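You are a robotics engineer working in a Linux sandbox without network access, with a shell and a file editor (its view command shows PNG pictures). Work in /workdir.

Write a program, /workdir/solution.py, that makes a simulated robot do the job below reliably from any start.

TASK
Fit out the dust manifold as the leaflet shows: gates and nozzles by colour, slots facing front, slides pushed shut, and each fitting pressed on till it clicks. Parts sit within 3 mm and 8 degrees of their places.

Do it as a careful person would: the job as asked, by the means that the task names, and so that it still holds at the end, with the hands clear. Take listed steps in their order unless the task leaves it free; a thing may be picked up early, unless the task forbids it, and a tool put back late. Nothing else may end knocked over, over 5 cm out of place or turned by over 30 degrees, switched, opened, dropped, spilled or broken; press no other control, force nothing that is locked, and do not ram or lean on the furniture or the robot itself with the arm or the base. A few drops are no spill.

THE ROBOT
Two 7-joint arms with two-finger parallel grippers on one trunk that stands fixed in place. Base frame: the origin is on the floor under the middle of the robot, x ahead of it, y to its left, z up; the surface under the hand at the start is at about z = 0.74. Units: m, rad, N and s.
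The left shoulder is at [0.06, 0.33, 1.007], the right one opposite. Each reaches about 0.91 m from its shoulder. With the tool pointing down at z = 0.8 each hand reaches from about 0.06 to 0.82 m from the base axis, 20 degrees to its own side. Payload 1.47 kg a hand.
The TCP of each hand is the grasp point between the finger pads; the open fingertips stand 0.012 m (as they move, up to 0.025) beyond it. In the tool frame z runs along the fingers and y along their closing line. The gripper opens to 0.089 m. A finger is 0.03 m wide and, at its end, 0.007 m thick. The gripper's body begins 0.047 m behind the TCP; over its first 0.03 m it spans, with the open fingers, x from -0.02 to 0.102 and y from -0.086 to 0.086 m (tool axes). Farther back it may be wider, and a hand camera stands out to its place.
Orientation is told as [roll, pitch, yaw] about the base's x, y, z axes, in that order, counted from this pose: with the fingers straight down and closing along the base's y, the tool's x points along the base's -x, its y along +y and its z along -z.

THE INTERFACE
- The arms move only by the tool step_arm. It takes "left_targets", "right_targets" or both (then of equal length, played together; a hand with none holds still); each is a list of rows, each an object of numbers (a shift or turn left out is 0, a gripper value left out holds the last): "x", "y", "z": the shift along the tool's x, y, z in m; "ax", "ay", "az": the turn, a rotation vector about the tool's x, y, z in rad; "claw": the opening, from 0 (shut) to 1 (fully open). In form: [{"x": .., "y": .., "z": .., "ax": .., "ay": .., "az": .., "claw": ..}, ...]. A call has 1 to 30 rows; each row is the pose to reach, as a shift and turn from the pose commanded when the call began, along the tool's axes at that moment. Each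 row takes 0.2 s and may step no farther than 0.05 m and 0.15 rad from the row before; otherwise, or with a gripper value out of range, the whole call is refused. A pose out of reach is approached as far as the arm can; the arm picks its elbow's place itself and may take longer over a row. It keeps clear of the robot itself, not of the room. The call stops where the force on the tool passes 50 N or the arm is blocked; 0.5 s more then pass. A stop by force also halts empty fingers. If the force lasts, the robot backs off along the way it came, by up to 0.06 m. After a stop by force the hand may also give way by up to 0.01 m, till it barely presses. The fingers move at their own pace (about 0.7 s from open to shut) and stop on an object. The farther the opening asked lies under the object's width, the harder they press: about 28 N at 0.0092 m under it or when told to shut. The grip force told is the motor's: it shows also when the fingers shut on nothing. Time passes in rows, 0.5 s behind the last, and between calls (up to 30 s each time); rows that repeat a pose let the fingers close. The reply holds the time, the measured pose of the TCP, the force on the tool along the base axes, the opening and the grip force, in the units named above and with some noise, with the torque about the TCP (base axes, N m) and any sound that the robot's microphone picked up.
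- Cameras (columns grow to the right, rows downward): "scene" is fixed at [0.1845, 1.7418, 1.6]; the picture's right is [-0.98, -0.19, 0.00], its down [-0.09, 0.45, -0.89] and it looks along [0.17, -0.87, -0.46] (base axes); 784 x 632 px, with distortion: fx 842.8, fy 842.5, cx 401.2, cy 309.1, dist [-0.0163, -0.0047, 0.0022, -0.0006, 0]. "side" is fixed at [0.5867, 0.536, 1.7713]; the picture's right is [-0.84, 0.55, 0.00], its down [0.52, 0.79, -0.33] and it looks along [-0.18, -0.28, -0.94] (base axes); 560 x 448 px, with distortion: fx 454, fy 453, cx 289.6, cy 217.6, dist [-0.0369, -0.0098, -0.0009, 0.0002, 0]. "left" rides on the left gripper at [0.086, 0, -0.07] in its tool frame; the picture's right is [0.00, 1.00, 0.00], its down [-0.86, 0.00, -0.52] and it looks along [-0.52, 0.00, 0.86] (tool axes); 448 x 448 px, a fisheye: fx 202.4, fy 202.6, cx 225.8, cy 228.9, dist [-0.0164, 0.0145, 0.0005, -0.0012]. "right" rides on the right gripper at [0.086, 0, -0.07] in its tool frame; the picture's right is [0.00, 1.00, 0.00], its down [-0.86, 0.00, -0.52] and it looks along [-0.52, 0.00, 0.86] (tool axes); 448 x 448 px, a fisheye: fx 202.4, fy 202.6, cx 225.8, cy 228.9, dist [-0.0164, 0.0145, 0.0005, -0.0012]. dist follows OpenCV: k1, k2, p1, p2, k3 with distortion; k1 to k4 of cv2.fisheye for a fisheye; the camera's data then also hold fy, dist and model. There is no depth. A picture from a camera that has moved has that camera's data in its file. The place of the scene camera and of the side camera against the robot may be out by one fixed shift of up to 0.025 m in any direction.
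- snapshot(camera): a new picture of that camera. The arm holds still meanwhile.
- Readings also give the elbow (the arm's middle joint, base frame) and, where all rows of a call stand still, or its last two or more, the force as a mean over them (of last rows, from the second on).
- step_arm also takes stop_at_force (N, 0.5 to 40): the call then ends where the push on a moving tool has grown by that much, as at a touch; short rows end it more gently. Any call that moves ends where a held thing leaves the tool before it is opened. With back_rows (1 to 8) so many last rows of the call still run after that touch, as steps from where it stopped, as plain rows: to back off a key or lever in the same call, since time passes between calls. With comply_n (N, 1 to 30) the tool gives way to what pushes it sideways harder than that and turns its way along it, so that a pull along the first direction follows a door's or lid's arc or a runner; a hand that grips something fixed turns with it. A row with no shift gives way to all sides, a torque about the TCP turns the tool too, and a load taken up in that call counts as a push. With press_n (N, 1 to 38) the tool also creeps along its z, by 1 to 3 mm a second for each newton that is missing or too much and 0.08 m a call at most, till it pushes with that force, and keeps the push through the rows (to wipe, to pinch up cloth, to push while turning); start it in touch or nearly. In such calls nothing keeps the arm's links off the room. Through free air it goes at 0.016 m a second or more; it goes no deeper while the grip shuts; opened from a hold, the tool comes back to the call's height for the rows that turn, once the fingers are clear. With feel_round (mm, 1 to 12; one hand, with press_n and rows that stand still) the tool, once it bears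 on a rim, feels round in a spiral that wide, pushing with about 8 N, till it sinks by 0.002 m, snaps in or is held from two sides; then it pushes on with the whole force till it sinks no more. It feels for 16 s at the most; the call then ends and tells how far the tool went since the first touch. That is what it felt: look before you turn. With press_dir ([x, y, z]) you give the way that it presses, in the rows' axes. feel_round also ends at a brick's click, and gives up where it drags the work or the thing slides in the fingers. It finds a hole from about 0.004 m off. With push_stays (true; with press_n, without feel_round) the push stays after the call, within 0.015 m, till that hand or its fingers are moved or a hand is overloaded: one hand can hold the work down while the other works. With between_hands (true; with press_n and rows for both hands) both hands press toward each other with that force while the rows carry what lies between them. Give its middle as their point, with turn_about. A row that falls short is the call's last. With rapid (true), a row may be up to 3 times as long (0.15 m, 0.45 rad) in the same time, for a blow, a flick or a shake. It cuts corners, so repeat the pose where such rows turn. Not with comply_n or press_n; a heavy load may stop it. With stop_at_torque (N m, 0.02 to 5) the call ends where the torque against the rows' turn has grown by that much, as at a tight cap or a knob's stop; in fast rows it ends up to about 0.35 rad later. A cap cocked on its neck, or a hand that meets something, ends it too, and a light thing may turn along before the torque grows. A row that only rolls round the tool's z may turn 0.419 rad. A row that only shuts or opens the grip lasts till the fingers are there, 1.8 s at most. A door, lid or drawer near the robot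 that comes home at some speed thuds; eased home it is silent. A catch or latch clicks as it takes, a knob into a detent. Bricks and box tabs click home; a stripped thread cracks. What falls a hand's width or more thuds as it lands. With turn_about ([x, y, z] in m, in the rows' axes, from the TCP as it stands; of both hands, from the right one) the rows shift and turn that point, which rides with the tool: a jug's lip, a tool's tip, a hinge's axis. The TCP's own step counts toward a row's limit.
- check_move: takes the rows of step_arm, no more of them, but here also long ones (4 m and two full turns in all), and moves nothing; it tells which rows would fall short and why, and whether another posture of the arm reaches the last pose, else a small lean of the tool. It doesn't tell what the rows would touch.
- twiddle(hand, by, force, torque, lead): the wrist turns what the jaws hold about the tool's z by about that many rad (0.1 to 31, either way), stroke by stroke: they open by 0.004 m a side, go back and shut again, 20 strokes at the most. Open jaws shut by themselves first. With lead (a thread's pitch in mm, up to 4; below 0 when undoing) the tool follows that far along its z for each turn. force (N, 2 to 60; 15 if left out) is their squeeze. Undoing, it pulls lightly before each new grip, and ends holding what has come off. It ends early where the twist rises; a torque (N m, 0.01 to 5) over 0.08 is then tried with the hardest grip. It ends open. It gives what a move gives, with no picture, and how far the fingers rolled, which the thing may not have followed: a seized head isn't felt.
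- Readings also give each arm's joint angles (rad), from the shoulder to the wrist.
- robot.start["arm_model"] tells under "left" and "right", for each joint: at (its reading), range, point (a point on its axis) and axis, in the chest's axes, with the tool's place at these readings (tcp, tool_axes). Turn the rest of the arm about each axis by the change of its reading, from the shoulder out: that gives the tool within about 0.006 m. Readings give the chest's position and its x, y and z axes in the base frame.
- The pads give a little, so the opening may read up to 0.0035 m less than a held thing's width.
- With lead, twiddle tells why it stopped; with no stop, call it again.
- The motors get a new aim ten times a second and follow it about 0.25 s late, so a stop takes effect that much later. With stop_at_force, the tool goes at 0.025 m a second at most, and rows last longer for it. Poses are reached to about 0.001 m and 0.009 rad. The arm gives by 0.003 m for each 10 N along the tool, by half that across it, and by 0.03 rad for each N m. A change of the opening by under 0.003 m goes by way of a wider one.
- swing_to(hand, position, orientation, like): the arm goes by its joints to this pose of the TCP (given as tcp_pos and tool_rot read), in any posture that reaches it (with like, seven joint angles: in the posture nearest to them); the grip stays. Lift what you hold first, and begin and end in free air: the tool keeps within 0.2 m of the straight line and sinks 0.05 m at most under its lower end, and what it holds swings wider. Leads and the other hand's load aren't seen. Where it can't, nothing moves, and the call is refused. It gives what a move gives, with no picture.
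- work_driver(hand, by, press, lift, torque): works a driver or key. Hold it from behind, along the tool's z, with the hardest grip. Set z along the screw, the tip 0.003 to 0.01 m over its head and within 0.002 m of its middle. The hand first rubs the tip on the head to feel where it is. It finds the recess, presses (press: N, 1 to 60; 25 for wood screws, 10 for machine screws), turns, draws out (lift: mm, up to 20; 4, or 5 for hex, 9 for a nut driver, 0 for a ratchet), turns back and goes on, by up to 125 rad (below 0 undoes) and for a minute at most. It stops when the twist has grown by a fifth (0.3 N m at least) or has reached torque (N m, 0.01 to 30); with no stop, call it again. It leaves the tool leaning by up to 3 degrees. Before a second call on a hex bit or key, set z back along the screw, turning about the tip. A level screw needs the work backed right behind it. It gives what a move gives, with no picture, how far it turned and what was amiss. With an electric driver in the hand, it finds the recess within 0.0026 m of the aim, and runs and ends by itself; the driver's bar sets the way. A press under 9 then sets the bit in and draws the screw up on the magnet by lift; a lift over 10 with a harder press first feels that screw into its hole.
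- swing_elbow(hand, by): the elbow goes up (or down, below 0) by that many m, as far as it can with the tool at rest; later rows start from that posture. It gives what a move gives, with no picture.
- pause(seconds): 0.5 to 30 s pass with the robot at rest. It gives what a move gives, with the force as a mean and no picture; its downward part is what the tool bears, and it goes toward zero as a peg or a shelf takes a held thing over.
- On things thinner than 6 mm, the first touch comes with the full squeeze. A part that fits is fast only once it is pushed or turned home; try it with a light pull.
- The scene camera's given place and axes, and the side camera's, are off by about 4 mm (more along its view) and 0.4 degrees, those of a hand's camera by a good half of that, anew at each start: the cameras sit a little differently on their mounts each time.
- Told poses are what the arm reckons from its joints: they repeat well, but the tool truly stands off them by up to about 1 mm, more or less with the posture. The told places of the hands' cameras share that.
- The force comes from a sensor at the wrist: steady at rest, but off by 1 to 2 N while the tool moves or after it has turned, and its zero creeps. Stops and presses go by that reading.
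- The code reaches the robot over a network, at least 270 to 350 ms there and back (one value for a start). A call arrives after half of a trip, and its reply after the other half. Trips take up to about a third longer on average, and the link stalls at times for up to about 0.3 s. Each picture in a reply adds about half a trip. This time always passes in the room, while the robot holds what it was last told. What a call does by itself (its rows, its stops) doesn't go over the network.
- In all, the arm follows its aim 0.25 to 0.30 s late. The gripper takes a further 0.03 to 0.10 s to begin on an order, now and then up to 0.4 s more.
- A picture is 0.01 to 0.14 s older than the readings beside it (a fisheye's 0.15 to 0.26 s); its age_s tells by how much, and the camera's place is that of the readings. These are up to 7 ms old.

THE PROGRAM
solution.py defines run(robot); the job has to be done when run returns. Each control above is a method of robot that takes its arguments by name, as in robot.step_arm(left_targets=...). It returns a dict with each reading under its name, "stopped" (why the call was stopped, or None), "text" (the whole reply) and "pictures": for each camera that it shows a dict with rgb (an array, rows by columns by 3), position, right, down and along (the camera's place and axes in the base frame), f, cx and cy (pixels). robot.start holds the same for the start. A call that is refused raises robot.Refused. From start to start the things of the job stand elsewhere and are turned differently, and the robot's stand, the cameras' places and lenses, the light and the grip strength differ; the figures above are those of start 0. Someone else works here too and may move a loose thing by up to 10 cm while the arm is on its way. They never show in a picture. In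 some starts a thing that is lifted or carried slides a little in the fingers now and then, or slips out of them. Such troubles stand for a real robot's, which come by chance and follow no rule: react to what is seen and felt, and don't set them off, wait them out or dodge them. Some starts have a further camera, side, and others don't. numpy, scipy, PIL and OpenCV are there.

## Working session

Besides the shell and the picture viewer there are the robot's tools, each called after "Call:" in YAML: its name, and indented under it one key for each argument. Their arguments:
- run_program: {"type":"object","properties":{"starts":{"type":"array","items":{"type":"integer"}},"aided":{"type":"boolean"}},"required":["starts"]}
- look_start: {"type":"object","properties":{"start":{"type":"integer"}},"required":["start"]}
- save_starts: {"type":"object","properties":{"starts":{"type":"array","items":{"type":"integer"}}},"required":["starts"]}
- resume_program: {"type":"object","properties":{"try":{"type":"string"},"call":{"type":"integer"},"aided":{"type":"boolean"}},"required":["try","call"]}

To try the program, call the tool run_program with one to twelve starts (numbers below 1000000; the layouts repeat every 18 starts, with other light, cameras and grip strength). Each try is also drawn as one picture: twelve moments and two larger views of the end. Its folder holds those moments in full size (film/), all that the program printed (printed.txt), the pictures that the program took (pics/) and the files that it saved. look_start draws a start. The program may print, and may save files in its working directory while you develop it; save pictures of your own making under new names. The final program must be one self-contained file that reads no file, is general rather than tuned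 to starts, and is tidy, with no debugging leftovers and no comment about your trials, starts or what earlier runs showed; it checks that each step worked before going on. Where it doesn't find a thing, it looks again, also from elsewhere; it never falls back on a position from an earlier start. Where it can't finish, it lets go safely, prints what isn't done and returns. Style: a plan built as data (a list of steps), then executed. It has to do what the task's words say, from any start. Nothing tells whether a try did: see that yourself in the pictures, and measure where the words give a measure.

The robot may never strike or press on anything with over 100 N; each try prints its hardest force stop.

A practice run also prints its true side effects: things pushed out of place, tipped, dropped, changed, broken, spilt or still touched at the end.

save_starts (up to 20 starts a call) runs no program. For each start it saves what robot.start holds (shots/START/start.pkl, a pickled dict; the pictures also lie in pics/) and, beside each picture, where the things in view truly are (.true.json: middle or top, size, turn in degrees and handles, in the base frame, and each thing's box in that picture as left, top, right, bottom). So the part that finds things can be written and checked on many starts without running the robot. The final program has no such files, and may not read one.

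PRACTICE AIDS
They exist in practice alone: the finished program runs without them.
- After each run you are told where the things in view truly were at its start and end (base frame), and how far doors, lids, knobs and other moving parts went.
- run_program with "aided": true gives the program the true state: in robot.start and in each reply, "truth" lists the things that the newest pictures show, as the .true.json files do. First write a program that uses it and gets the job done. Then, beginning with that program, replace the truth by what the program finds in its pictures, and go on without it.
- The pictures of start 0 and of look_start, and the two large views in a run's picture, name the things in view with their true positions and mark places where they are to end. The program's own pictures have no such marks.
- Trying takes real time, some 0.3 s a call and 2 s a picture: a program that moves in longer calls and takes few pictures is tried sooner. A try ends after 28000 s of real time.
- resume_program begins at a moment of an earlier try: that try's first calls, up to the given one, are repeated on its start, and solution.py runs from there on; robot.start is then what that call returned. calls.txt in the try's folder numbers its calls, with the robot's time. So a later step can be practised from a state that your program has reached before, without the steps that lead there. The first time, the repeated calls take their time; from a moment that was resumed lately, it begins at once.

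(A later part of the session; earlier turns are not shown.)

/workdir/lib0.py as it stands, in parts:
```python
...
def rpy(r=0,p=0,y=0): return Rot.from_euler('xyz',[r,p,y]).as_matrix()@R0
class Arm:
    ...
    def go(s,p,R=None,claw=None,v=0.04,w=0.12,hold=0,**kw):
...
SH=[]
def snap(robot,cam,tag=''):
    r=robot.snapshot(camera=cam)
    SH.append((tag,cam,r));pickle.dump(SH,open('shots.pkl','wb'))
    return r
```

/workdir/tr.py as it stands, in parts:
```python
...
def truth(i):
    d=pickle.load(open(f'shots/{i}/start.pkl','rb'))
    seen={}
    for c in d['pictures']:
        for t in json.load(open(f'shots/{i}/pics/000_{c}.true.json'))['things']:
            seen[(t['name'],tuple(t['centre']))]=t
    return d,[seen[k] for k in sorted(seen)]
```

View /workdir/v/a.png

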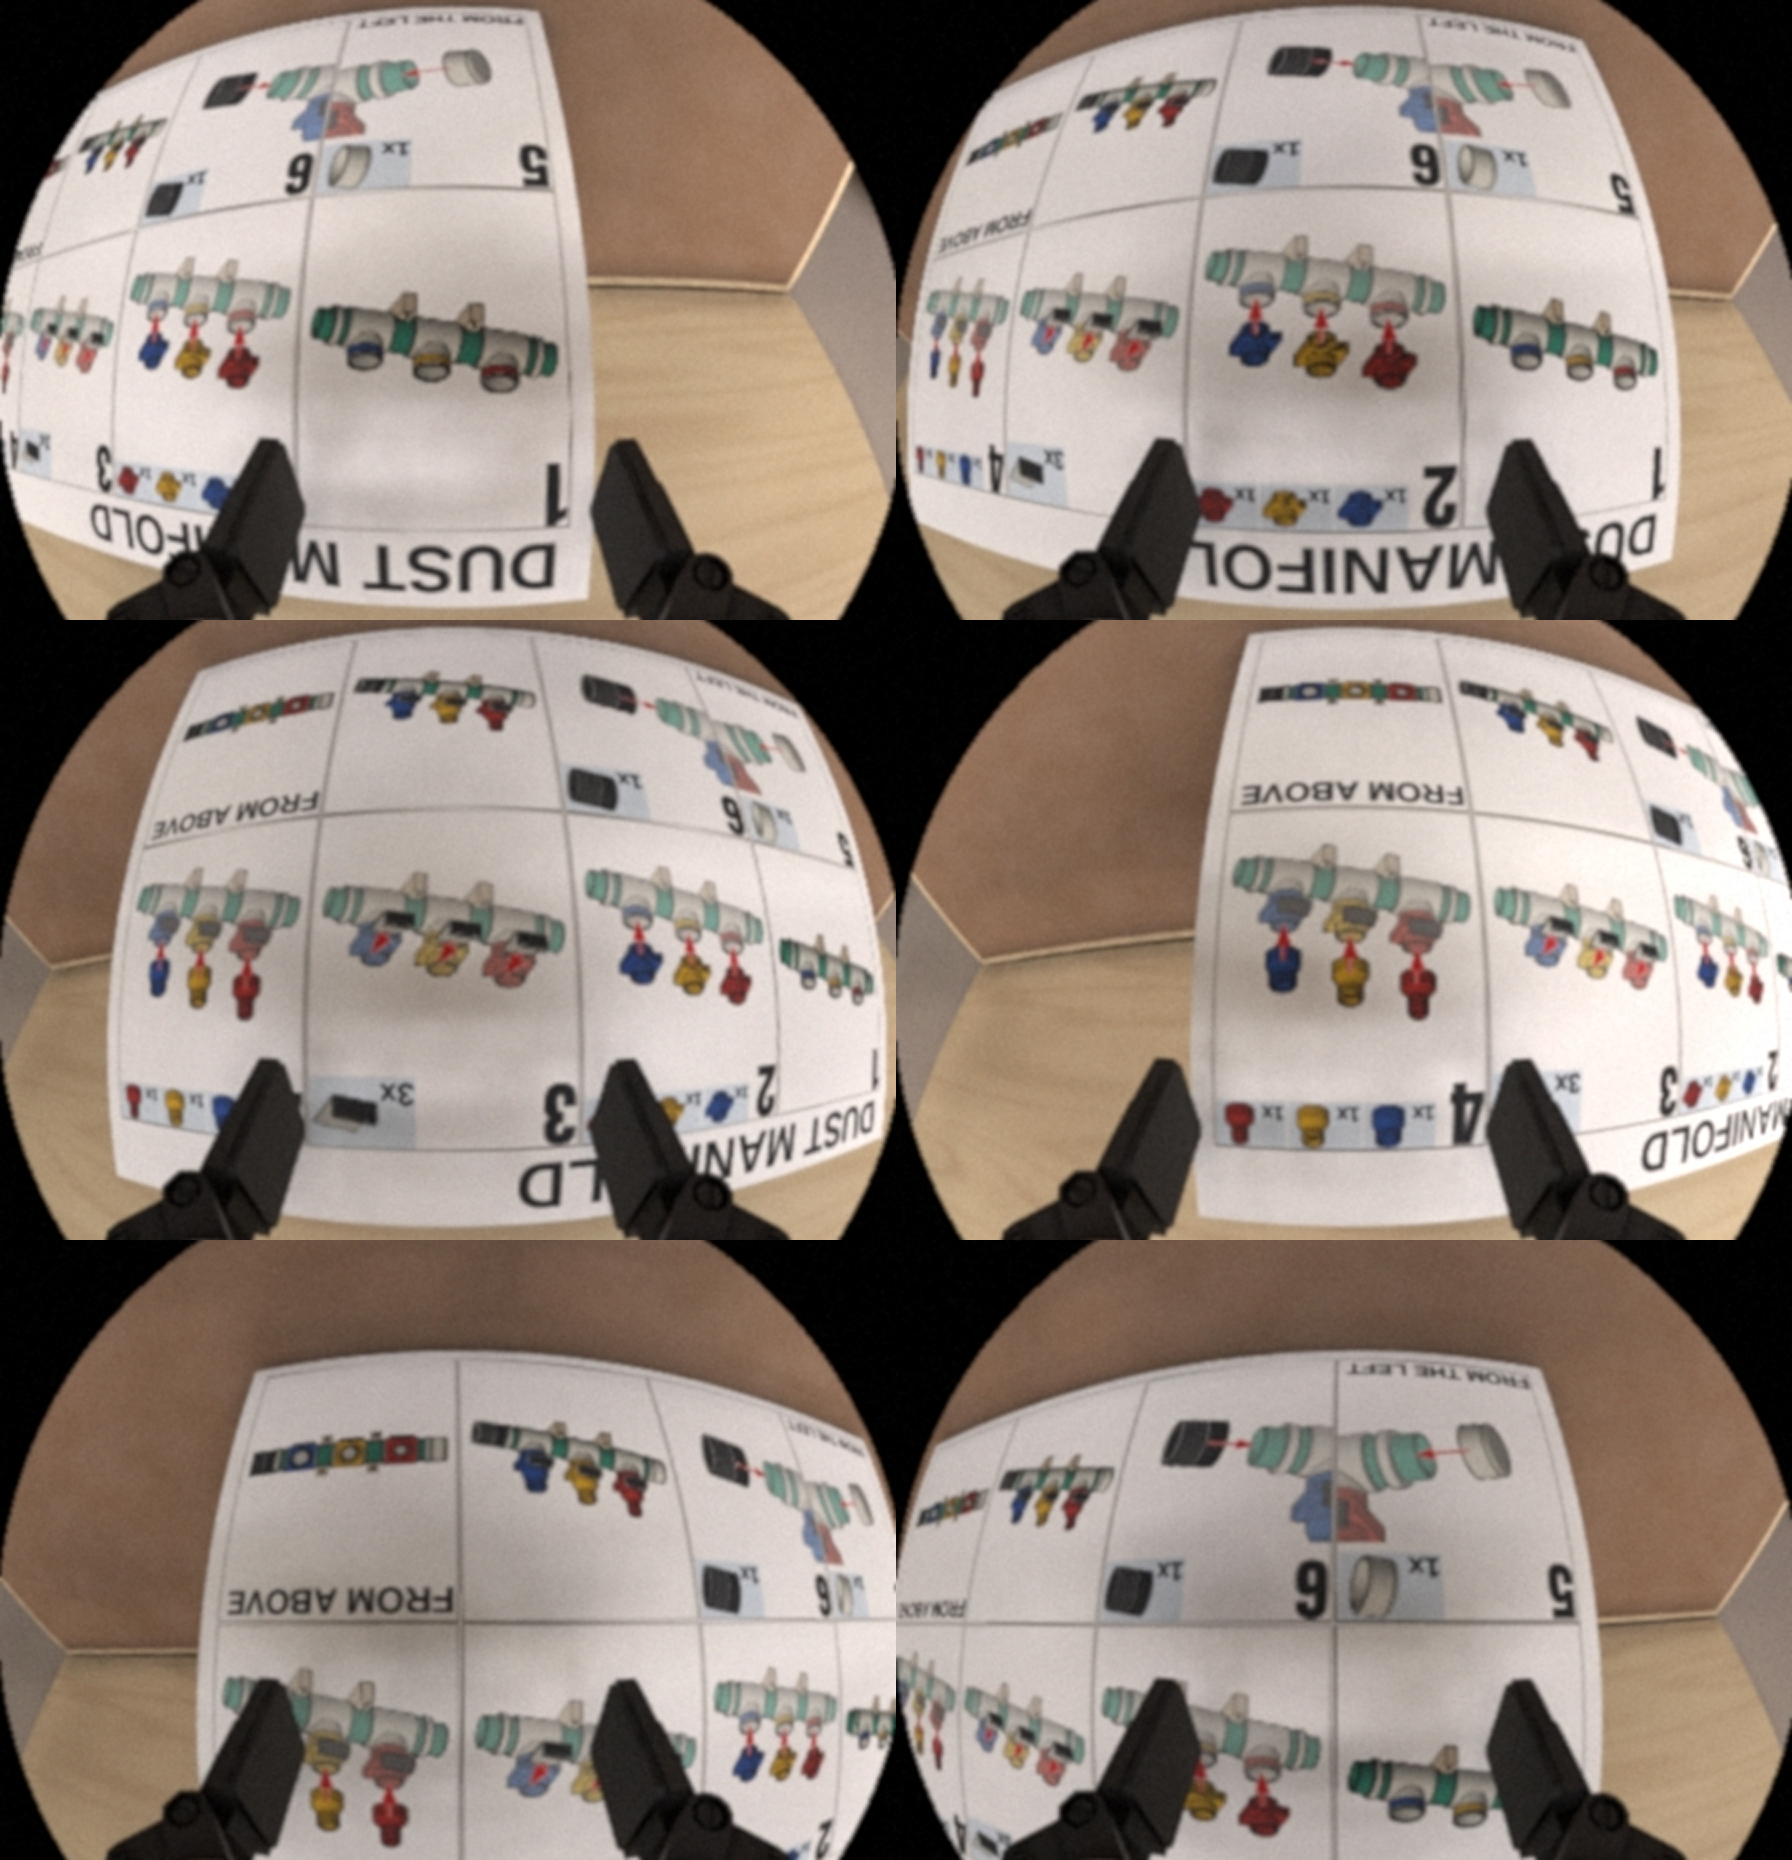

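View /workdir/v/b.png

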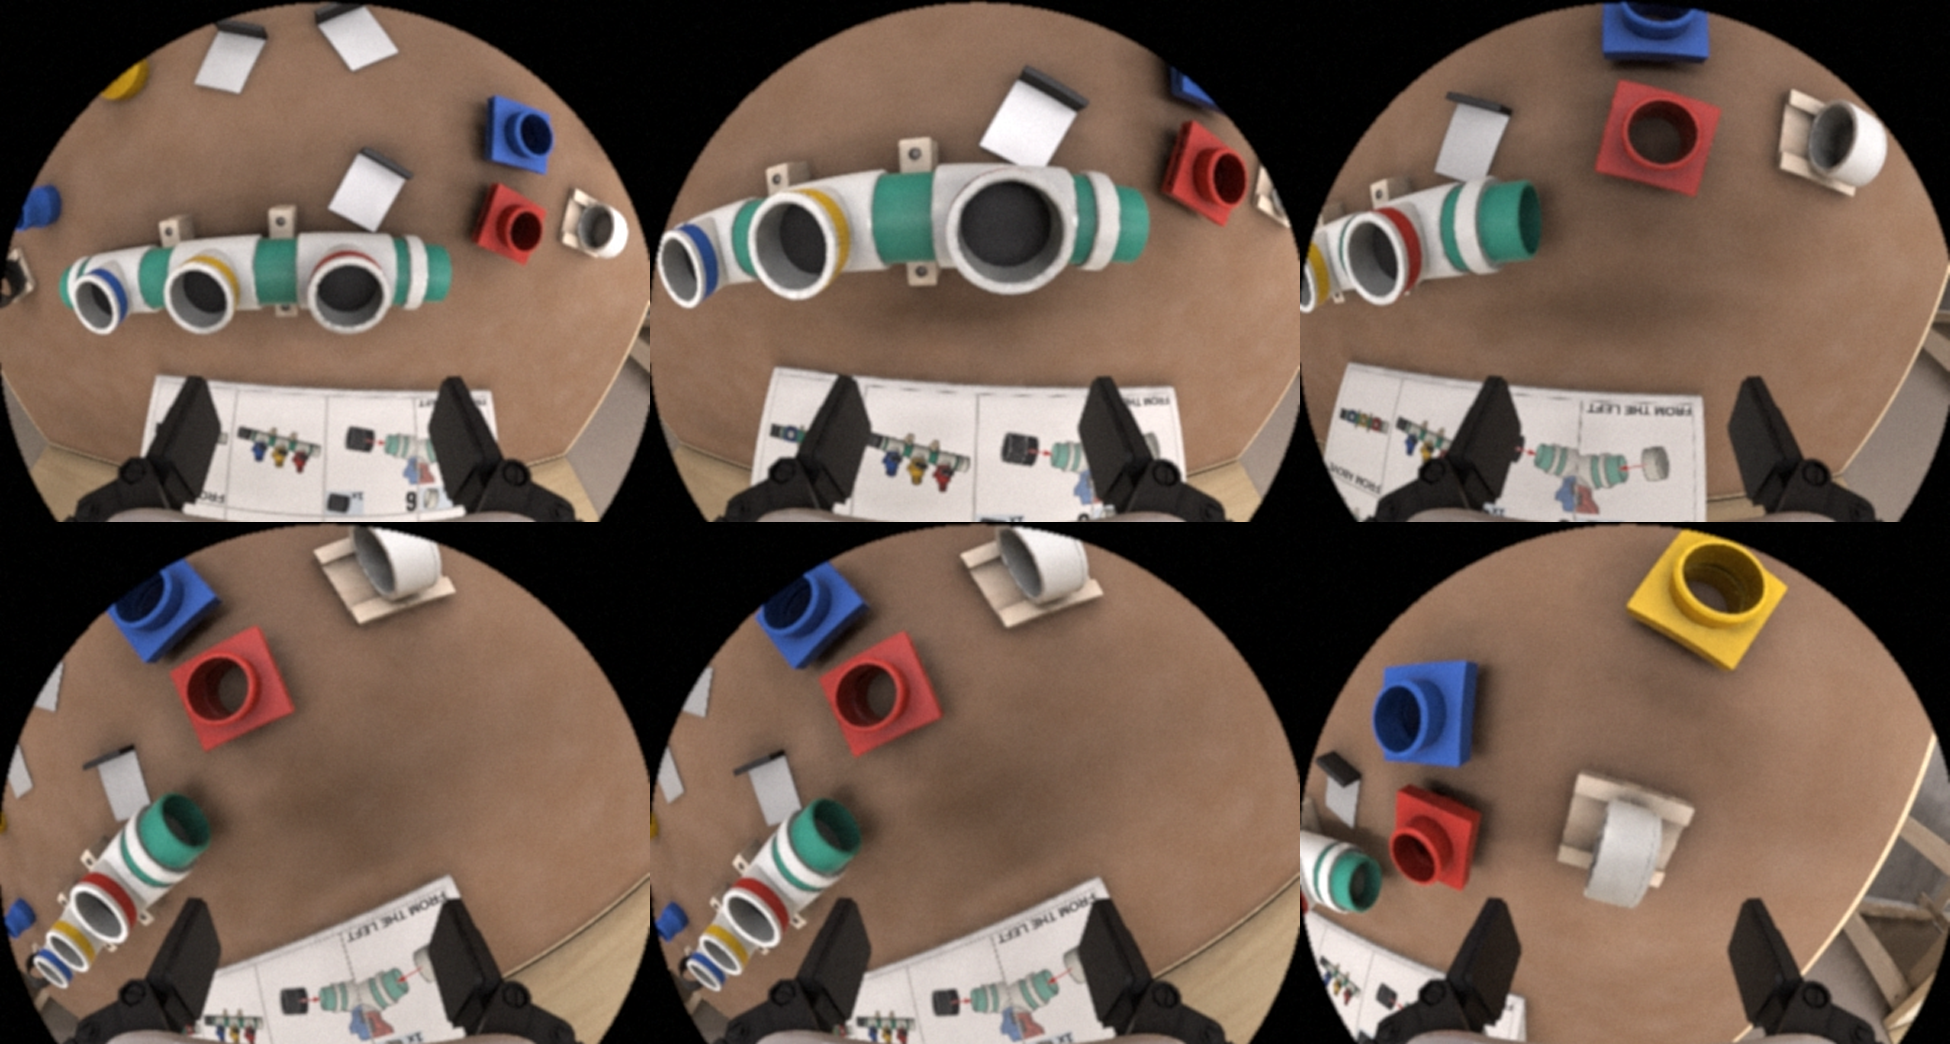

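View /workdir/v/c.png

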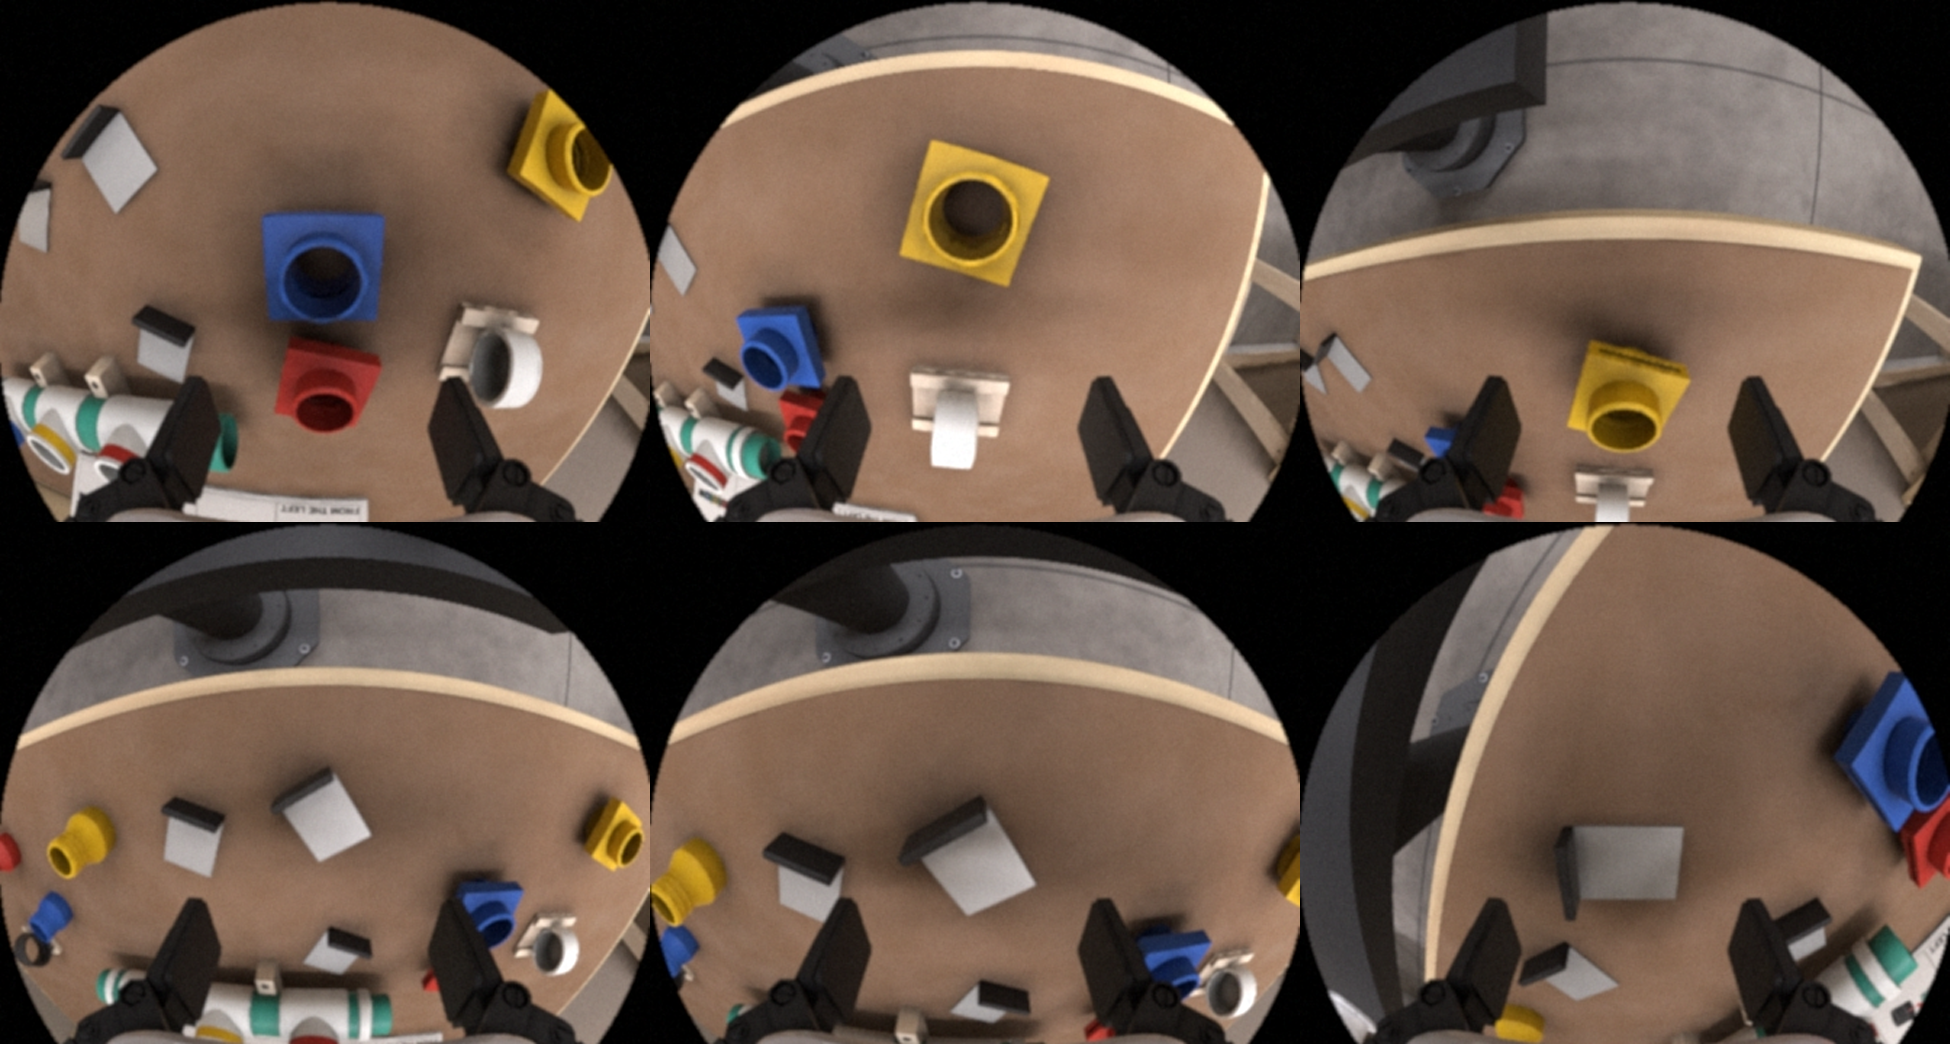

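View /workdir/v/d.png

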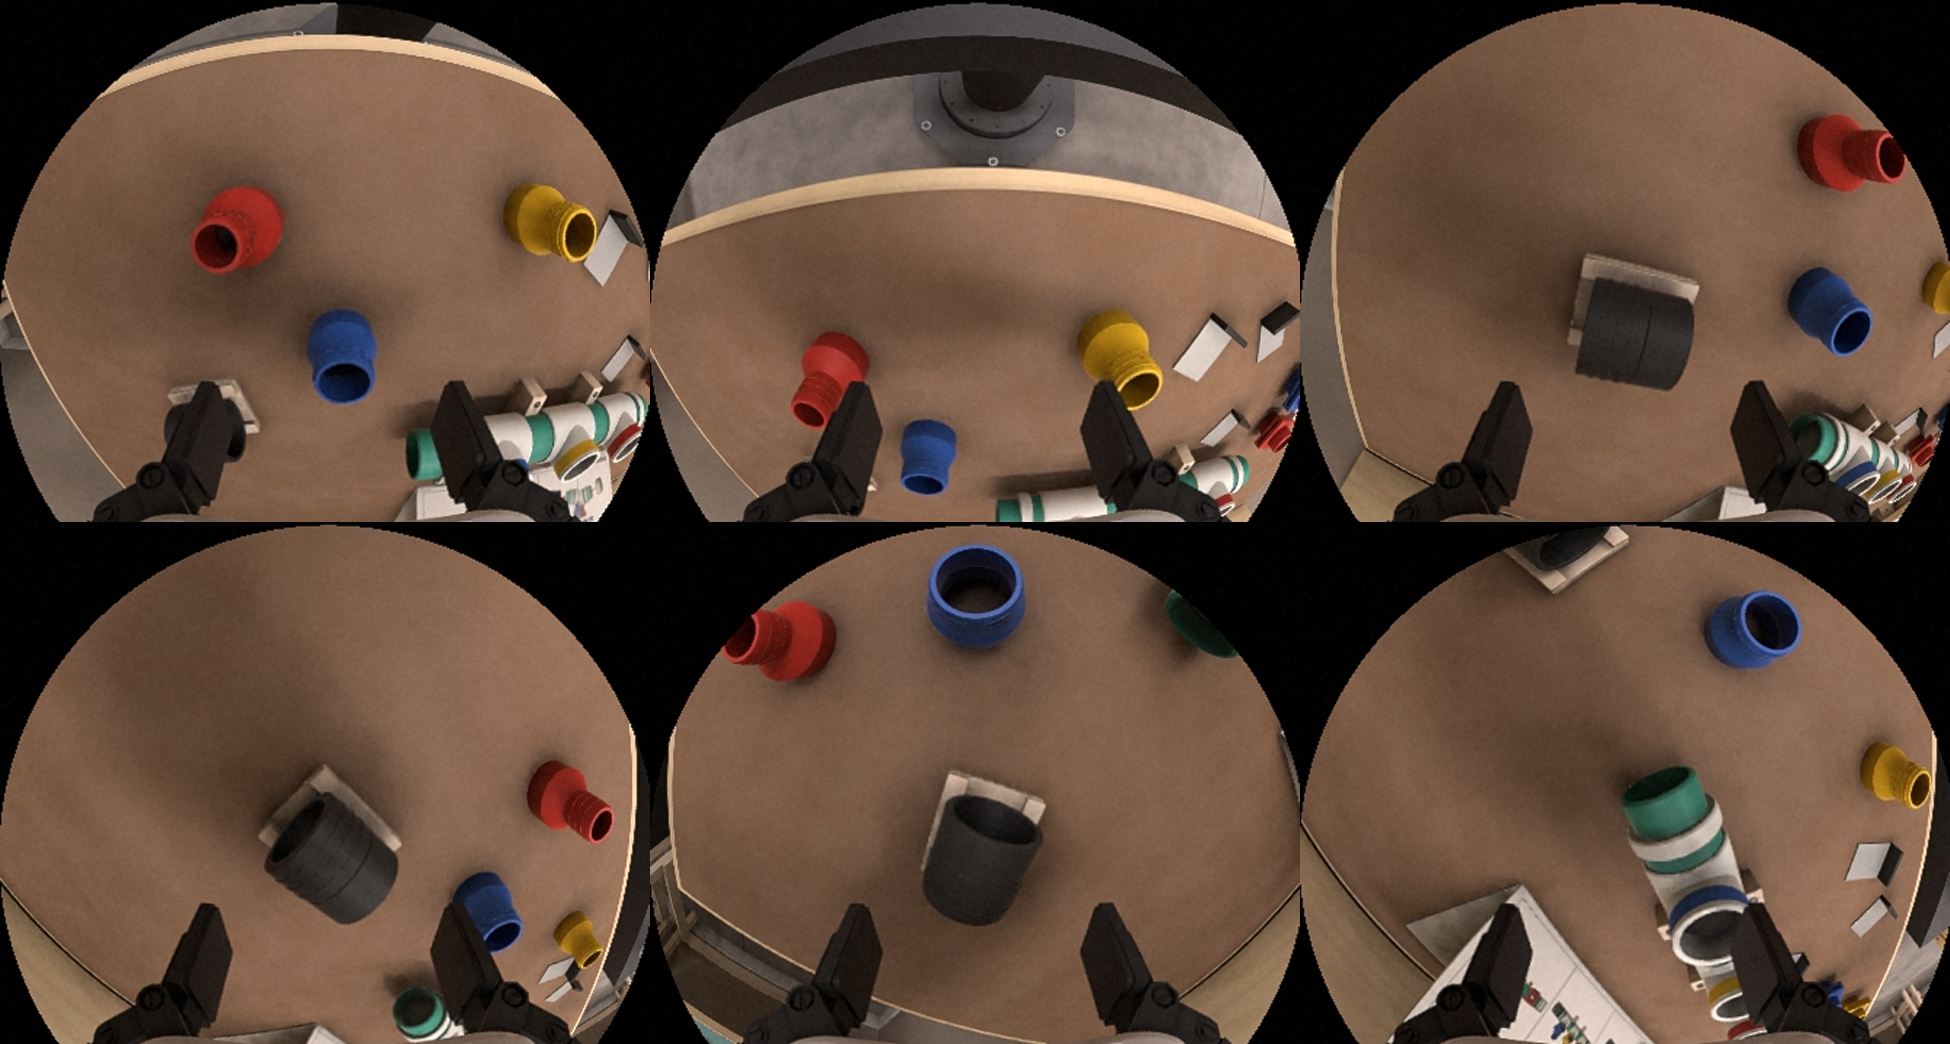

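```bash
cd /workdir; cat > cam0.py <<'E'
import numpy as np,cv2,pickle
from scipy.spatial.transform import Rotation as Rot
class Cam:
    def __init__(s,p):
        s.rgb=p['rgb'];s.c=np.array(p['position'],float)
        M=np.array([p['right'],p['down'],p['along']],float).T
        u,_,vt=np.linalg.svd(M);s.R=u@vt
        s.f=np.array([p['f'],p.get('fy',p['f'])]);s.o=np.array([p['cx'],p['cy']]);s.k=np.array(p['dist']);s.fish=p['model']=='fisheye'
    def proj(s,P):
        q=(np.asarray(P,float)-s.c)@s.R
        if s.fish:
            r=np.hypot(q[...,0],q[...,1])+1e-12;t=np.arctan2(r,q[...,2]);t2=t*t
            d=t*(1+t2*(s.k[0]+t2*(s.k[1]+t2*(s.k[2]+t2*s.k[3]))))
            return q[...,:2]*(d/r)[...,None]*s.f+s.o
        x=q[...,0]/q[...,2];y=q[...,1]/q[...,2];r2=x*x+y*y;k=s.k
        g=1+r2*(k[0]+r2*(k[1]+r2*k[4]))
        return np.stack([x*g+2*k[2]*x*y+k[3]*(r2+2*x*x),y*g+k[2]*(r2+2*y*y)+2*k[3]*x*y],-1)*s.f+s.o
    def ray(s,uv):
        uv=np.asarray(uv,float).reshape(-1,1,2);K=np.array([[s.f[0],0,s.o[0]],[0,s.f[1],s.o[1]],[0,0,1]])
        n=(cv2.fisheye.undistortPoints(uv,K,s.k) if s.fish else cv2.undistortPoints(uv,K,s.k)).reshape(-1,2)
        d=np.c_[n,np.ones(len(n))]@s.R.T;return d/np.linalg.norm(d,axis=1,keepdims=True)
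    def onz(s,uv,z):
        d=s.ray(uv);return s.c+d*((z-s.c[2])/d[:,2])[:,None]
    def ortho(s,o,ex,ey,w,h,res):
        u,v=np.meshgrid((np.arange(w)-w/2)*res,(np.arange(h)-h/2)*res)
        m=s.proj(np.array(o)+u[...,None]*np.array(ex)+v[...,None]*np.array(ey)).astype(np.float32)
        return cv2.remap(s.rgb,m[...,0],m[...,1],cv2.INTER_CUBIC)
def tri(obs):
    A=np.zeros((3,3));b=np.zeros(3)
    for c,uv in obs:
        d=c.ray(uv)[0];M=np.eye(3)-np.outer(d,d);A+=M;b+=M@c.c
    return np.linalg.solve(A,b)
E
python3 -c "
from cam0 import *;from tr import *
np.set_printoptions(precision=4,suppress=True)
S=pickle.load(open('runs/002_start1/shots.pkl','rb'))
C=[Cam(r['pictures'][c]) for t,c,r in S]
f=lambda x,y:(np.array([x%650,y%522])+.5)/1.45-.5
print(tri([(C[7],f(348,296)),(C[8],f(1012,231)),(C[9],f(1375,258))]))
print(tri([(C[7],f(200,297)),(C[8],f(795,244))]))
print(tri([(C[7],f(97,304)),(C[8],f(683,266))]))
print(S[7][2]['truth'])
for i in range(18):
    d,T=truth(i)
    out=[]
    for cn in ('side','scene'):
        c=Cam(d['pictures'][cn]);h=cv2.cvtColor(c.rgb,cv2.COLOR_RGB2HSV)
        m=((h[...,0]>70)&(h[...,0]<92)&(h[...,1]>90)&(h[...,2]>50)).astype(np.uint8)
        m=cv2.morphologyEx(m,cv2.MORPH_OPEN,np.ones((3,3)))
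        v,u=np.nonzero(m);P=c.onz(np.c_[u,v],0.785)[:,:2]
        P=P[(P[:,0]>.4)&(P[:,0]<.85)&(abs(P[:,1])<.6)]
        best=None
        for a in np.radians(np.arange(-25,25,1.)):
            t=P@[np.cos(a),np.sin(a)]
            for x in np.arange(.4,.95,.003):
                k=abs(t-x)<.024
                if best is None or k.sum()>best[0]:best=(k.sum(),a,x,k)
        _,a,x,k=best;s=P[k]@[-np.sin(a),np.cos(a)];lo,hi=np.percentile(s,[.5,99.5]);ce=x*np.array([np.cos(a),np.sin(a)])+(lo+hi)/2*np.array([-np.sin(a),np.cos(a)])
        out.append((ce,round(np.degrees(a)),round(hi-lo,3)))
    off=[ (np.array(d['pictures'][h]['position'])-d[h+'_tcp_pos']) for h in ('left','right')]
    print(i,out[0],off,d['pictures']['left']['f'],d['pictures']['left']['rgb'].shape[:2])
for i in range(18):
    d,T=truth(i);print(d['left_joint angles'],d['right_joint angles'])
"
```

```text
[0.5361 0.233  0.8299]
[0.536  0.1387 0.8288]
[0.5354 0.0469 0.8316]
[{'name': 'gate slide', 'centre': [0.341, 0.246, 0.751], 'size': [0.044, 0.059, 0.022], 'yaw': -59.0, 'tilt': 0, 'foot_top_z': [0.74, 0.762]}, {'name': 'gate slide', 'centre': [0.482, 0.256, 0.751], 'size': [0.044, 0.059, 0.022], 'yaw': -117.0, 'tilt': 0, 'foot_top_z': [0.74, 0.762]}, {'name': 'gate slide', 'centre': [0.357, 0.143, 0.751], 'size': [0.044, 0.059, 0.022], 'yaw': -113.0, 'tilt': 0, 'foot_top_z': [0.74, 0.762]}, {'name': 'blast gate', 'centre': [0.496, 0.381, 0.765], 'size': [0.056, 0.058, 0.05], 'yaw': -14.0, 'tilt': 0, 'foot_top_z': [0.74, 0.79]}, {'name': 'hose nozzle', 'centre': [0.363, -0.153, 0.769], 'size': [0.048, 0.048, 0.058], 'yaw': -68.0, 'tilt': 0, 'foot_top_z': [0.74, 0.798]}, {'name': 'blast gate', 'centre': [0.337, 0.516, 0.765], 'size': [0.056, 0.058, 0.05], 'yaw': -108.0, 'tilt': 0, 'foot_top_z': [0.74, 0.79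]}, {'name': 'hose nozzle', 'centre': [0.346, 0.04, 0.767], 'size': [0.048, 0.048, 0.054], 'yaw': -116.0, 'tilt': 0, 'foot_top_z': [0.74, 0.794]}, {'name': 'blast gate', 'centre': [0.415, 0.38, 0.765], 'size': [0.056, 0.058, 0.05], 'yaw': 0.0, 'tilt': 0, 'foot_top_z': [0.74, 0.79]}, {'name': 'hose nozzle', 'centre': [0.449, -0.093, 0.765], 'size': [0.048, 0.048, 0.05], 'yaw': 143.0, 'tilt': 0, 'foot_top_z': [0.74, 0.79]}, {'name': 'pipe end cap', 'centre': [0.478, 0.503, 0.773], 'size': [0.054, 0.054, 0.028], 'yaw': 13.0, 'tilt': 90, 'foot_top_z': [0.746, 0.8]}, {'name': 'vacuum hose cuff', 'centre': [0.524, -0.206, 0.773], 'size': [0.054, 0.054, 0.052], 'yaw': 28.0, 'tilt': 90, 'foot_top_z': [0.746, 0.8]}, {'name': 'leaflet', 'centre': [0.786, 0.217, 0.873], 'size': [0.42, 0.193, 0.265], 'yaw': -94.0, 'tilt': 0, 'foot_top_z': [0.74, 1.005]}, {'name': 'pipe rest', 'centre': [0.478, 0.503, 0.746], 'size': [0.07, 0.06, 0.012], 'yaw': -97.0, 'tilt': 0, 'foot_top_z': [0.74, 0.752]}, {'name': 'pipe rest', 'centre': [0.524, -0.206, 0.746], 'size': [0.07, 0.06, 0.012], 'yaw': -76.0, 'tilt': 0, 'foot_top_z': [0.74, 0.752]}]
0 (array([0.577, 0.231]), 0, np.float64(0.345)) [array([-0.0863, -0.0003,  0.0706]), array([-0.0851,  0.0009,  0.07  ])] 202.4 (448, 448)
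1 (array([0.529 , 0.1559]), 0, np.float64(0.337)) [array([-0.0861,  0.0007,  0.0704]), array([-0.0847, -0.0014,  0.0702])] 202.4 (448, 448)
2 (array([0.682 , 0.1507]), 0, np.float64(0.339)) [array([-0.0859,  0.0006,  0.0704]), array([-0.0852, -0.0006,  0.0704])] 202.4 (448, 448)
3 (array([0.7011, 0.0558]), -1, np.float64(0.339)) [array([-0.0852,  0.0008,  0.0704]), array([-0.0859, -0.0011,  0.0702])] 202.4 (448, 448)
4 (array([0.7427, 0.0319]), -1, np.float64(0.337)) [array([-0.0852, -0.0001,  0.07  ]), array([-0.0866,  0.0005,  0.0704])] 202.4 (448, 448)
5 (array([0.598 , 0.1512]), 0, np.float64(0.338)) [array([-0.0854,  0.0003,  0.0702]), array([-0.0865, -0.0004,  0.0701])] 202.4 (448, 448)
6 (array([0.697, 0.034]), 0, np.float64(0.337)) [array([-0.0851, -0.0003,  0.0706]), array([-0.0868,  0.0006,  0.0704])] 202.4 (448, 448)
7 (array([0.532 , 0.1344]), 0, np.float64(0.339)) [array([-0.0861, -0.0004,  0.0703]), array([-0.0853,  0.001 ,  0.0702])] 202.4 (448, 448)
8 (array([0.6386, 0.2571]), -1, np.float64(0.338)) [array([-0.0856,  0.0006,  0.0705]), array([-0.0854, -0.0012,  0.0704])] 202.4 (448, 448)
9 (array([0.694 , 0.1742]), 0, np.float64(0.341)) [array([-0.0862, -0.0003,  0.0697]), array([-0.0864,  0.0009,  0.0703])] 202.4 (448, 448)
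10 (array([0.6717, 0.0925]), -1, np.float64(0.337)) [array([-0.0863, -0.0006,  0.07  ]), array([-0.085 ,  0.0002,  0.0703])] 202.4 (448, 448)
11 (array([0.592, 0.202]), 0, np.float64(0.338)) [array([-0.0859,  0.0006,  0.0704]), array([-0.0854, -0.0013,  0.0704])] 202.4 (448, 448)
12 (array([0.745 , 0.0797]), 0, np.float64(0.336)) [array([-0.0851, -0.0004,  0.0703]), array([-0.0866,  0.001 ,  0.0704])] 202.4 (448, 448)
13 (array([0.5793, 0.1291]), -1, np.float64(0.228)) [array([-0.0858, -0.0005,  0.0703]), array([-0.086 ,  0.0004,  0.0698])] 202.4 (448, 448)
14 (array([0.6726, 0.1419]), -1, np.float64(0.338)) [array([-0.0865, -0.0002,  0.0705]), array([-0.0842, -0.0001,  0.0705])] 202.4 (448, 448)
15 (array([0.646 , 0.2507]), 0, np.float64(0.342)) [array([-0.0857,  0.0004,  0.0705]), array([-0.0856, -0.0007,  0.0702])] 202.4 (448, 448)
16 (array([0.7348, 0.0751]), 1, np.float64(0.343)) [array([-0.0859, -0.0004,  0.0704]), array([-0.0852,  0.0012,  0.0705])] 202.4 (448, 448)
17 (array([0.7   , 0.1873]), 0, np.float64(0.337)) [array([-0.0854,  0.0001,  0.0703]), array([-0.087 ,  0.    ,  0.0704])] 202.4 (448, 448)
[-0.958, -0.846, 0.59, 2.126, 0.436, 1.751, 2.684] [0.091, 0.325, 0.541, 1.513, -0.169, 1.351, -2.498]
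[0.653, -0.405, -0.281, 2.197, -0.11, 1.335, -2.723] [1.063, -0.429, -0.396, 2.114, -0.162, 1.429, -2.419]
[1.068, -0.499, -0.401, 2.068, -0.187, 1.539, -2.426] [1.363, -0.613, -0.778, 2.11, -0.417, 1.501, -2.426]
[0.379, 0.03, 0.141, 1.773, -0.005, 1.339, -2.621] [-1.0, -0.447, 0.782, 2.18, 0.321, 1.304, 2.786]
[0.67, -0.255, -0.024, 1.906, -0.007, 1.489, -2.496] [1.136, -0.712, -0.443, 2.114, -0.286, 1.686, -2.386]
[1.044, -0.367, -0.36, 1.923, -0.126, 1.562, -2.433] [1.447, -0.473, -0.836, 2.014, -0.349, 1.464, -2.435]
[0.056, 0.106, 0.438, 1.745, -0.047, 1.3, -2.637] [1.377, -0.599, -0.759, 2.012, -0.398, 1.588, -2.436]
[1.115, -0.422, -0.429, 2.086, -0.173, 1.443, -2.402] [1.445, -0.309, -0.852, 1.965, -0.234, 1.389, -2.48]
[0.651, -0.4, -0.279, 2.173, -0.11, 1.354, -2.723] [1.03, -0.387, -0.356, 2.014, -0.133, 1.494, -2.433]
[1.471, -0.572, -0.901, 2.189, -0.45, 1.354, -2.381] [0.923, -0.173, -0.412, 2.032, -0.072, 1.269, -2.604]
[0.672, -0.328, -0.26, 2.086, -0.086, 1.375, -2.7] [1.346, -0.661, -0.799, 2.215, -0.461, 1.438, -2.41]
[0.651, -0.367, -0.258, 2.051, -0.093, 1.447, -2.719] [1.066, -0.422, -0.396, 2.108, -0.161, 1.428, -2.417]
[0.918, -0.354, -0.267, 2.082, -0.093, 1.403, -2.457] [1.108, -0.557, -0.431, 2.075, -0.223, 1.581, -2.407]
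[1.276, -0.384, -1.061, 1.984, -0.34, 1.363, -2.822] [1.464, -0.463, -0.862, 2.051, -0.356, 1.414, -2.431]
[0.654, -0.36, -0.257, 2.047, -0.091, 1.445, -2.716] [1.021, -0.396, -0.351, 2.011, -0.131, 1.504, -2.438]
[1.365, -0.827, -0.843, 2.044, -0.586, 1.7, -2.51] [1.026, -0.361, -0.346, 1.953, -0.12, 1.531, -2.436]
[0.817, -0.229, -0.133, 1.901, -0.03, 1.468, -2.452] [1.112, -0.649, -0.436, 2.107, -0.258, 1.639, -2.402]
[1.271, -0.728, -0.513, 2.094, -0.337, 1.7, -2.313] [0.834, -0.295, -0.176, 2.03, -0.051, 1.401, -2.468]
```

```bash
cd /workdir; python3 - <<'E'
s=open('lib0.py').read()
s=s.replace("def snap(robot,cam,tag=''):\n    r=robot.snapshot(camera=cam)\n","def snap(robot,cam,tag='',arm=None):\n    r=robot.snapshot(camera=cam)\n    if arm: r['read']=arm.r\n")
open('lib0.py','w').write(s)
E
cat lib0.py > solution.py; cat >> solution.py <<'E'
import time
def run(robot):
    L=Arm(robot,'left');Rr=Arm(robot,'right')
    D=np.radians
    def view(a,tag,c,back,z,yaw,tilt=0):
        p=np.array([c[0]-back*np.cos(D(yaw)),c[1]-back*np.sin(D(yaw)),z]);R=rpy(0,-D(tilt),D(yaw))
        t0=time.time()
        r=a.go(p,R);t1=time.time()
        snap(robot,a.side,tag,a)
        print(tag,yaw,np.round((a.p-p)*1000,1),np.round(Rot.from_matrix(a.R@R.T).as_rotvec(),3),r[a.side+'_joint angles'],r[a.side+'_contact_force'],round(t1-t0,1),round(time.time()-t1,1))
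    M=(0.536,0.139)
    Rr.go([0.37,-0.35,1.0],rpy())
    view(L,'man',M,0.0,0.90,0);view(L,'man',M,0.0,0.87,0,30);view(L,'man',(0.536,0.27),0.0,0.86,0,30)
    view(L,'man',(0.536,0.26),0,0.87,45,15);view(L,'man',(0.536,0.30),0,0.85,90,15);view(L,'man',(0.536,0.20),0,0.87,90);view(L,'man',(0.536,0.23),0,0.87,135);view(L,'man',M,0,0.87,180);view(L,'man',(0.536,0.25),0,0.87,270)
    G=(0.337,0.516)
    for y in (270,210,150,90,30): view(L,'gate',G,-0.02,0.83,y)
    view(L,'gate',G,-0.02,0.815,-10,30)
    view(L,'gate',G,-0.07,0.83,0)
    C=(0.478,0.503)
    for y in (0,45,90,180,270): view(L,'cap',C,-0.01,0.83,y)
    S=(0.341,0.246)
    L.go([*S,0.85])
    for y in (300,210,120,70,30): view(L,'slide',S,-0.02,0.785,y)
    L.go([0.341,0.4,1.0],rpy(0,0,0))
    for N in [(0.363,-0.153),(0.346,0.04),(0.449,-0.093)]:
        view(Rr,'noz',N,-0.07,0.83,0);view(Rr,'noz',N,-0.0,0.825,0,30);view(Rr,'noz',N,-0.02,0.83,90);view(Rr,'noz',N,-0.02,0.83,170)
    C=(0.524,-0.206)
    for y,t in ((194,0),(284,15),(194,15),(104,30),(14,0)): view(Rr,'cuff',C,-0.01,0.825,y,t)
    view(Rr,'cuff',C,-0.07,0.825,14)
    view(Rr,'man',(0.536,-0.02),0,0.86,0,25);view(Rr,'man',(0.536,-0.02),0,0.85,90,20);view(Rr,'man',(0.536,0.0),0,0.87,180)
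    Rr.go([0.45,-0.3,0.9]);Rr.go([0.45,-0.35,0.85],rpy(0,0,1.5))
    for c in (1,.75,.5,.25,0):
        Rr.go(Rr.p,claw=c);snap(robot,'right','fing',Rr);print(c,Rr.gap)
E
```

```text
(no output)
```

Call:
run_program:
  starts: [1]
  aided: true

```text
start 1: the program ran to its end; ended at 165 s after 109 calls; force stops 0; side effects: none; picture: runs/003_start1/film.png
truly, at the start (base frame, m): gate slide middle [0.341, 0.246, 0.751], turned -59.0 degrees; gate slide middle [0.482, 0.256, 0.751], turned -117.0 degrees; gate slide middle [0.357, 0.143, 0.751], turned -113.0 degrees; blast gate middle [0.496, 0.381, 0.765], turned -14.0 degrees; hose nozzle middle [0.363, -0.153, 0.769], turned -68.0 degrees; blast gate middle [0.337, 0.516, 0.765], turned -108.0 degrees; hose nozzle middle [0.346, 0.04, 0.767], turned -116.0 degrees; blast gate middle [0.415, 0.38, 0.765], turned 0.0 degrees; hose nozzle middle [0.449, -0.093, 0.765], turned 143.0 degrees; pipe end cap middle [0.478, 0.503, 0.773], turned 13.0 degrees; vacuum hose cuff middle [0.524, -0.206, 0.773], turned 28.0 degrees; pipe rest middle [0.524, -0.206, 0.746], turned -76.0 degrees; pipe rest middle [0.478, 0.503, 0.746], turned -97.0 degrees; leaflet middle [0.786, 0.217, 0.873], turned -94.0 degrees
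truly, at the end (base frame, m): gate slide middle [0.341, 0.246, 0.751], turned -59.0 degrees; gate slide middle [0.482, 0.256, 0.751], turned -117.0 degrees; gate slide middle [0.357, 0.143, 0.751], turned -113.0 degrees; blast gate middle [0.496, 0.381, 0.765], turned -14.0 degrees; hose nozzle middle [0.363, -0.153, 0.769], turned -68.0 degrees; blast gate middle [0.337, 0.516, 0.765], turned -108.0 degrees; hose nozzle middle [0.346, 0.04, 0.767], turned -116.0 degrees; blast gate middle [0.384, 0.419, 0.765], turned 3.0 degrees; hose nozzle middle [0.449, -0.093, 0.765], turned 143.0 degrees; pipe end cap middle [0.478, 0.503, 0.773], turned 13.0 degrees; vacuum hose cuff middle [0.524, -0.206, 0.773], turned 28.0 degrees; pipe rest middle [0.524, -0.206, 0.746], turned -76.0 degrees; pipe rest middle [0.478, 0.503, 0.746], turned -97.0 degrees
852, -1.442, 0.349, -1.304] [0.3, -0.4, 0.3] 1.0 1.0
noz 90 [-0.7 -1.8 -1.6] [ 0.027 -0.016 -0.112] [2.204, -1.854, -1.293, 2.51, -1.536, 1.936, -3.065] [-0.3, 0.0, -0.1] 2.3 1.7
noz 170 [19.3 14.4 -1.3] [ 0.035  0.005 -1.508] [2.204, -1.852, -1.292, 2.51, -1.536, 1.936, -3.063] [-0.1, -0.1, 0.1] 0.7 1.0
noz 0 [ 0.6 -0.3 -0.4] [-0.002 -0.003 -0.005] [2.812, -1.569, -1.398, 1.934, -1.511, 1.731, -1.529] [-0.5, -0.3, -0.1] 1.8 1.6
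noz 0 [-0.2 -0.2  0.6] [ 0.008 -0.002  0.001] [2.836, -1.4, -1.477, 2.375, -1.854, 1.756, -1.098] [-0.5, -0.3, -0.1] 1.1 1.1
noz 90 [ 0.6  0.3 -0.6] [-0.007  0.005  0.002] [2.859, -1.497, -1.431, 2.04, -1.436, 1.667, -2.944] [-0.4, 0.1, 0.1] 1.9 1.9
noz 170 [19.  13.7 -1.2] [-0.006  0.    -1.264] [2.901, -1.752, -1.293, 2.053, -1.602, 1.902, -3.061] [-0.2, -0.1, 0.1] 0.9 1.2
noz 0 [-0.2 -0.2  0.3] [0.    0.    0.002] [2.506, -1.642, -1.349, 1.92, -1.562, 1.803, -1.866] [-0.6, 0.0, -0.2] 2.6 1.8
noz 0 [-0.9 -0.4  0.4] [ 0.002 -0.001  0.001] [2.286, -1.587, -1.457, 2.541, -2.012, 1.695, -1.508] [0.0, -0.7, 0.1] 1.3 1.3
noz 90 [ 1.6 -2.9 -1.8] [ 0.047 -0.045 -0.204] [2.412, -1.597, -1.389, 2.18, -1.532, 1.688, -3.061] [-0.3, -0.1, -0.1] 2.1 2.0
noz 170 [21.2 13.5 -1.9] [ 0.072 -0.007 -1.6  ] [2.41, -1.597, -1.389, 2.18, -1.534, 1.688, -3.06] [-0.2, -0.2, 0.1] 0.8 1.2
cuff 194 [-63.8 132.4   3.1] [ 0.077  0.008 -2.019] [2.41, -1.597, -1.389, 2.18, -1.534, 1.688, -3.06] [-0.4, -0.2, 0.0] 0.8 1.1
cuff 284 [0.2 0.  0. ] [ 0.003 -0.003 -0.003] [2.29, -1.487, -1.428, 2.054, -1.585, 1.869, -0.627] [0.2, -0.6, 0.2] 2.7 1.8
cuff 194 [-0.7  0.5  0.3] [-0.005 -0.     0.004] [2.328, -1.527, -1.426, 1.831, -1.302, 1.887, 0.82] [0.0, -0.1, 0.1] 2.0 1.3
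cuff 104 [ 0.4 -0.9  0.5] [ 0.     0.005 -0.002] [1.974, -1.693, -1.478, 2.044, -1.21, 1.403, 2.187] [0.0, -0.4, 0.2] 2.2 1.8
cuff 14 [-1.1 -1.2  0.9] [ 0.053 -0.022  0.119] [3.051, -0.262, -2.801, 2.18, -0.063, 0.684, 3.063] [-0.2, -0.2, 0.2] 2.1 1.1
cuff 14 [-55.  -16.1   0.1] [ 0.052 -0.02   0.119] [3.047, -0.276, -2.8, 2.162, -0.07, 0.689, 3.065] [-0.3, -0.2, 0.2] 0.6 1.0
man 0 [   1.7 -181.6  -33.5] [-0.019  0.398  0.362] [3.046, -0.274, -2.793, 2.166, -0.058, 0.682, 3.068] [-0.2, -0.2, 0.1] 0.7 1.3
man 90 [-0.5  0.5  0.3] [-0.    -0.     0.002] [2.768, -0.586, -2.196, 1.984, -0.255, 0.642, 2.21] [-0.2, 0.0, 0.0] 1.6 1.2
man 180 [-0.2 -0.9 -0.2] [ 0.004 -0.    -0.001] [2.934, -0.744, -2.094, 1.679, -0.698, 1.138, 1.035] [-0.3, -0.3, 0.2] 1.9 1.9
1 0.0889
0.75 0.0668
0.5 0.0447
0.25 0.0221
0 0.0
```

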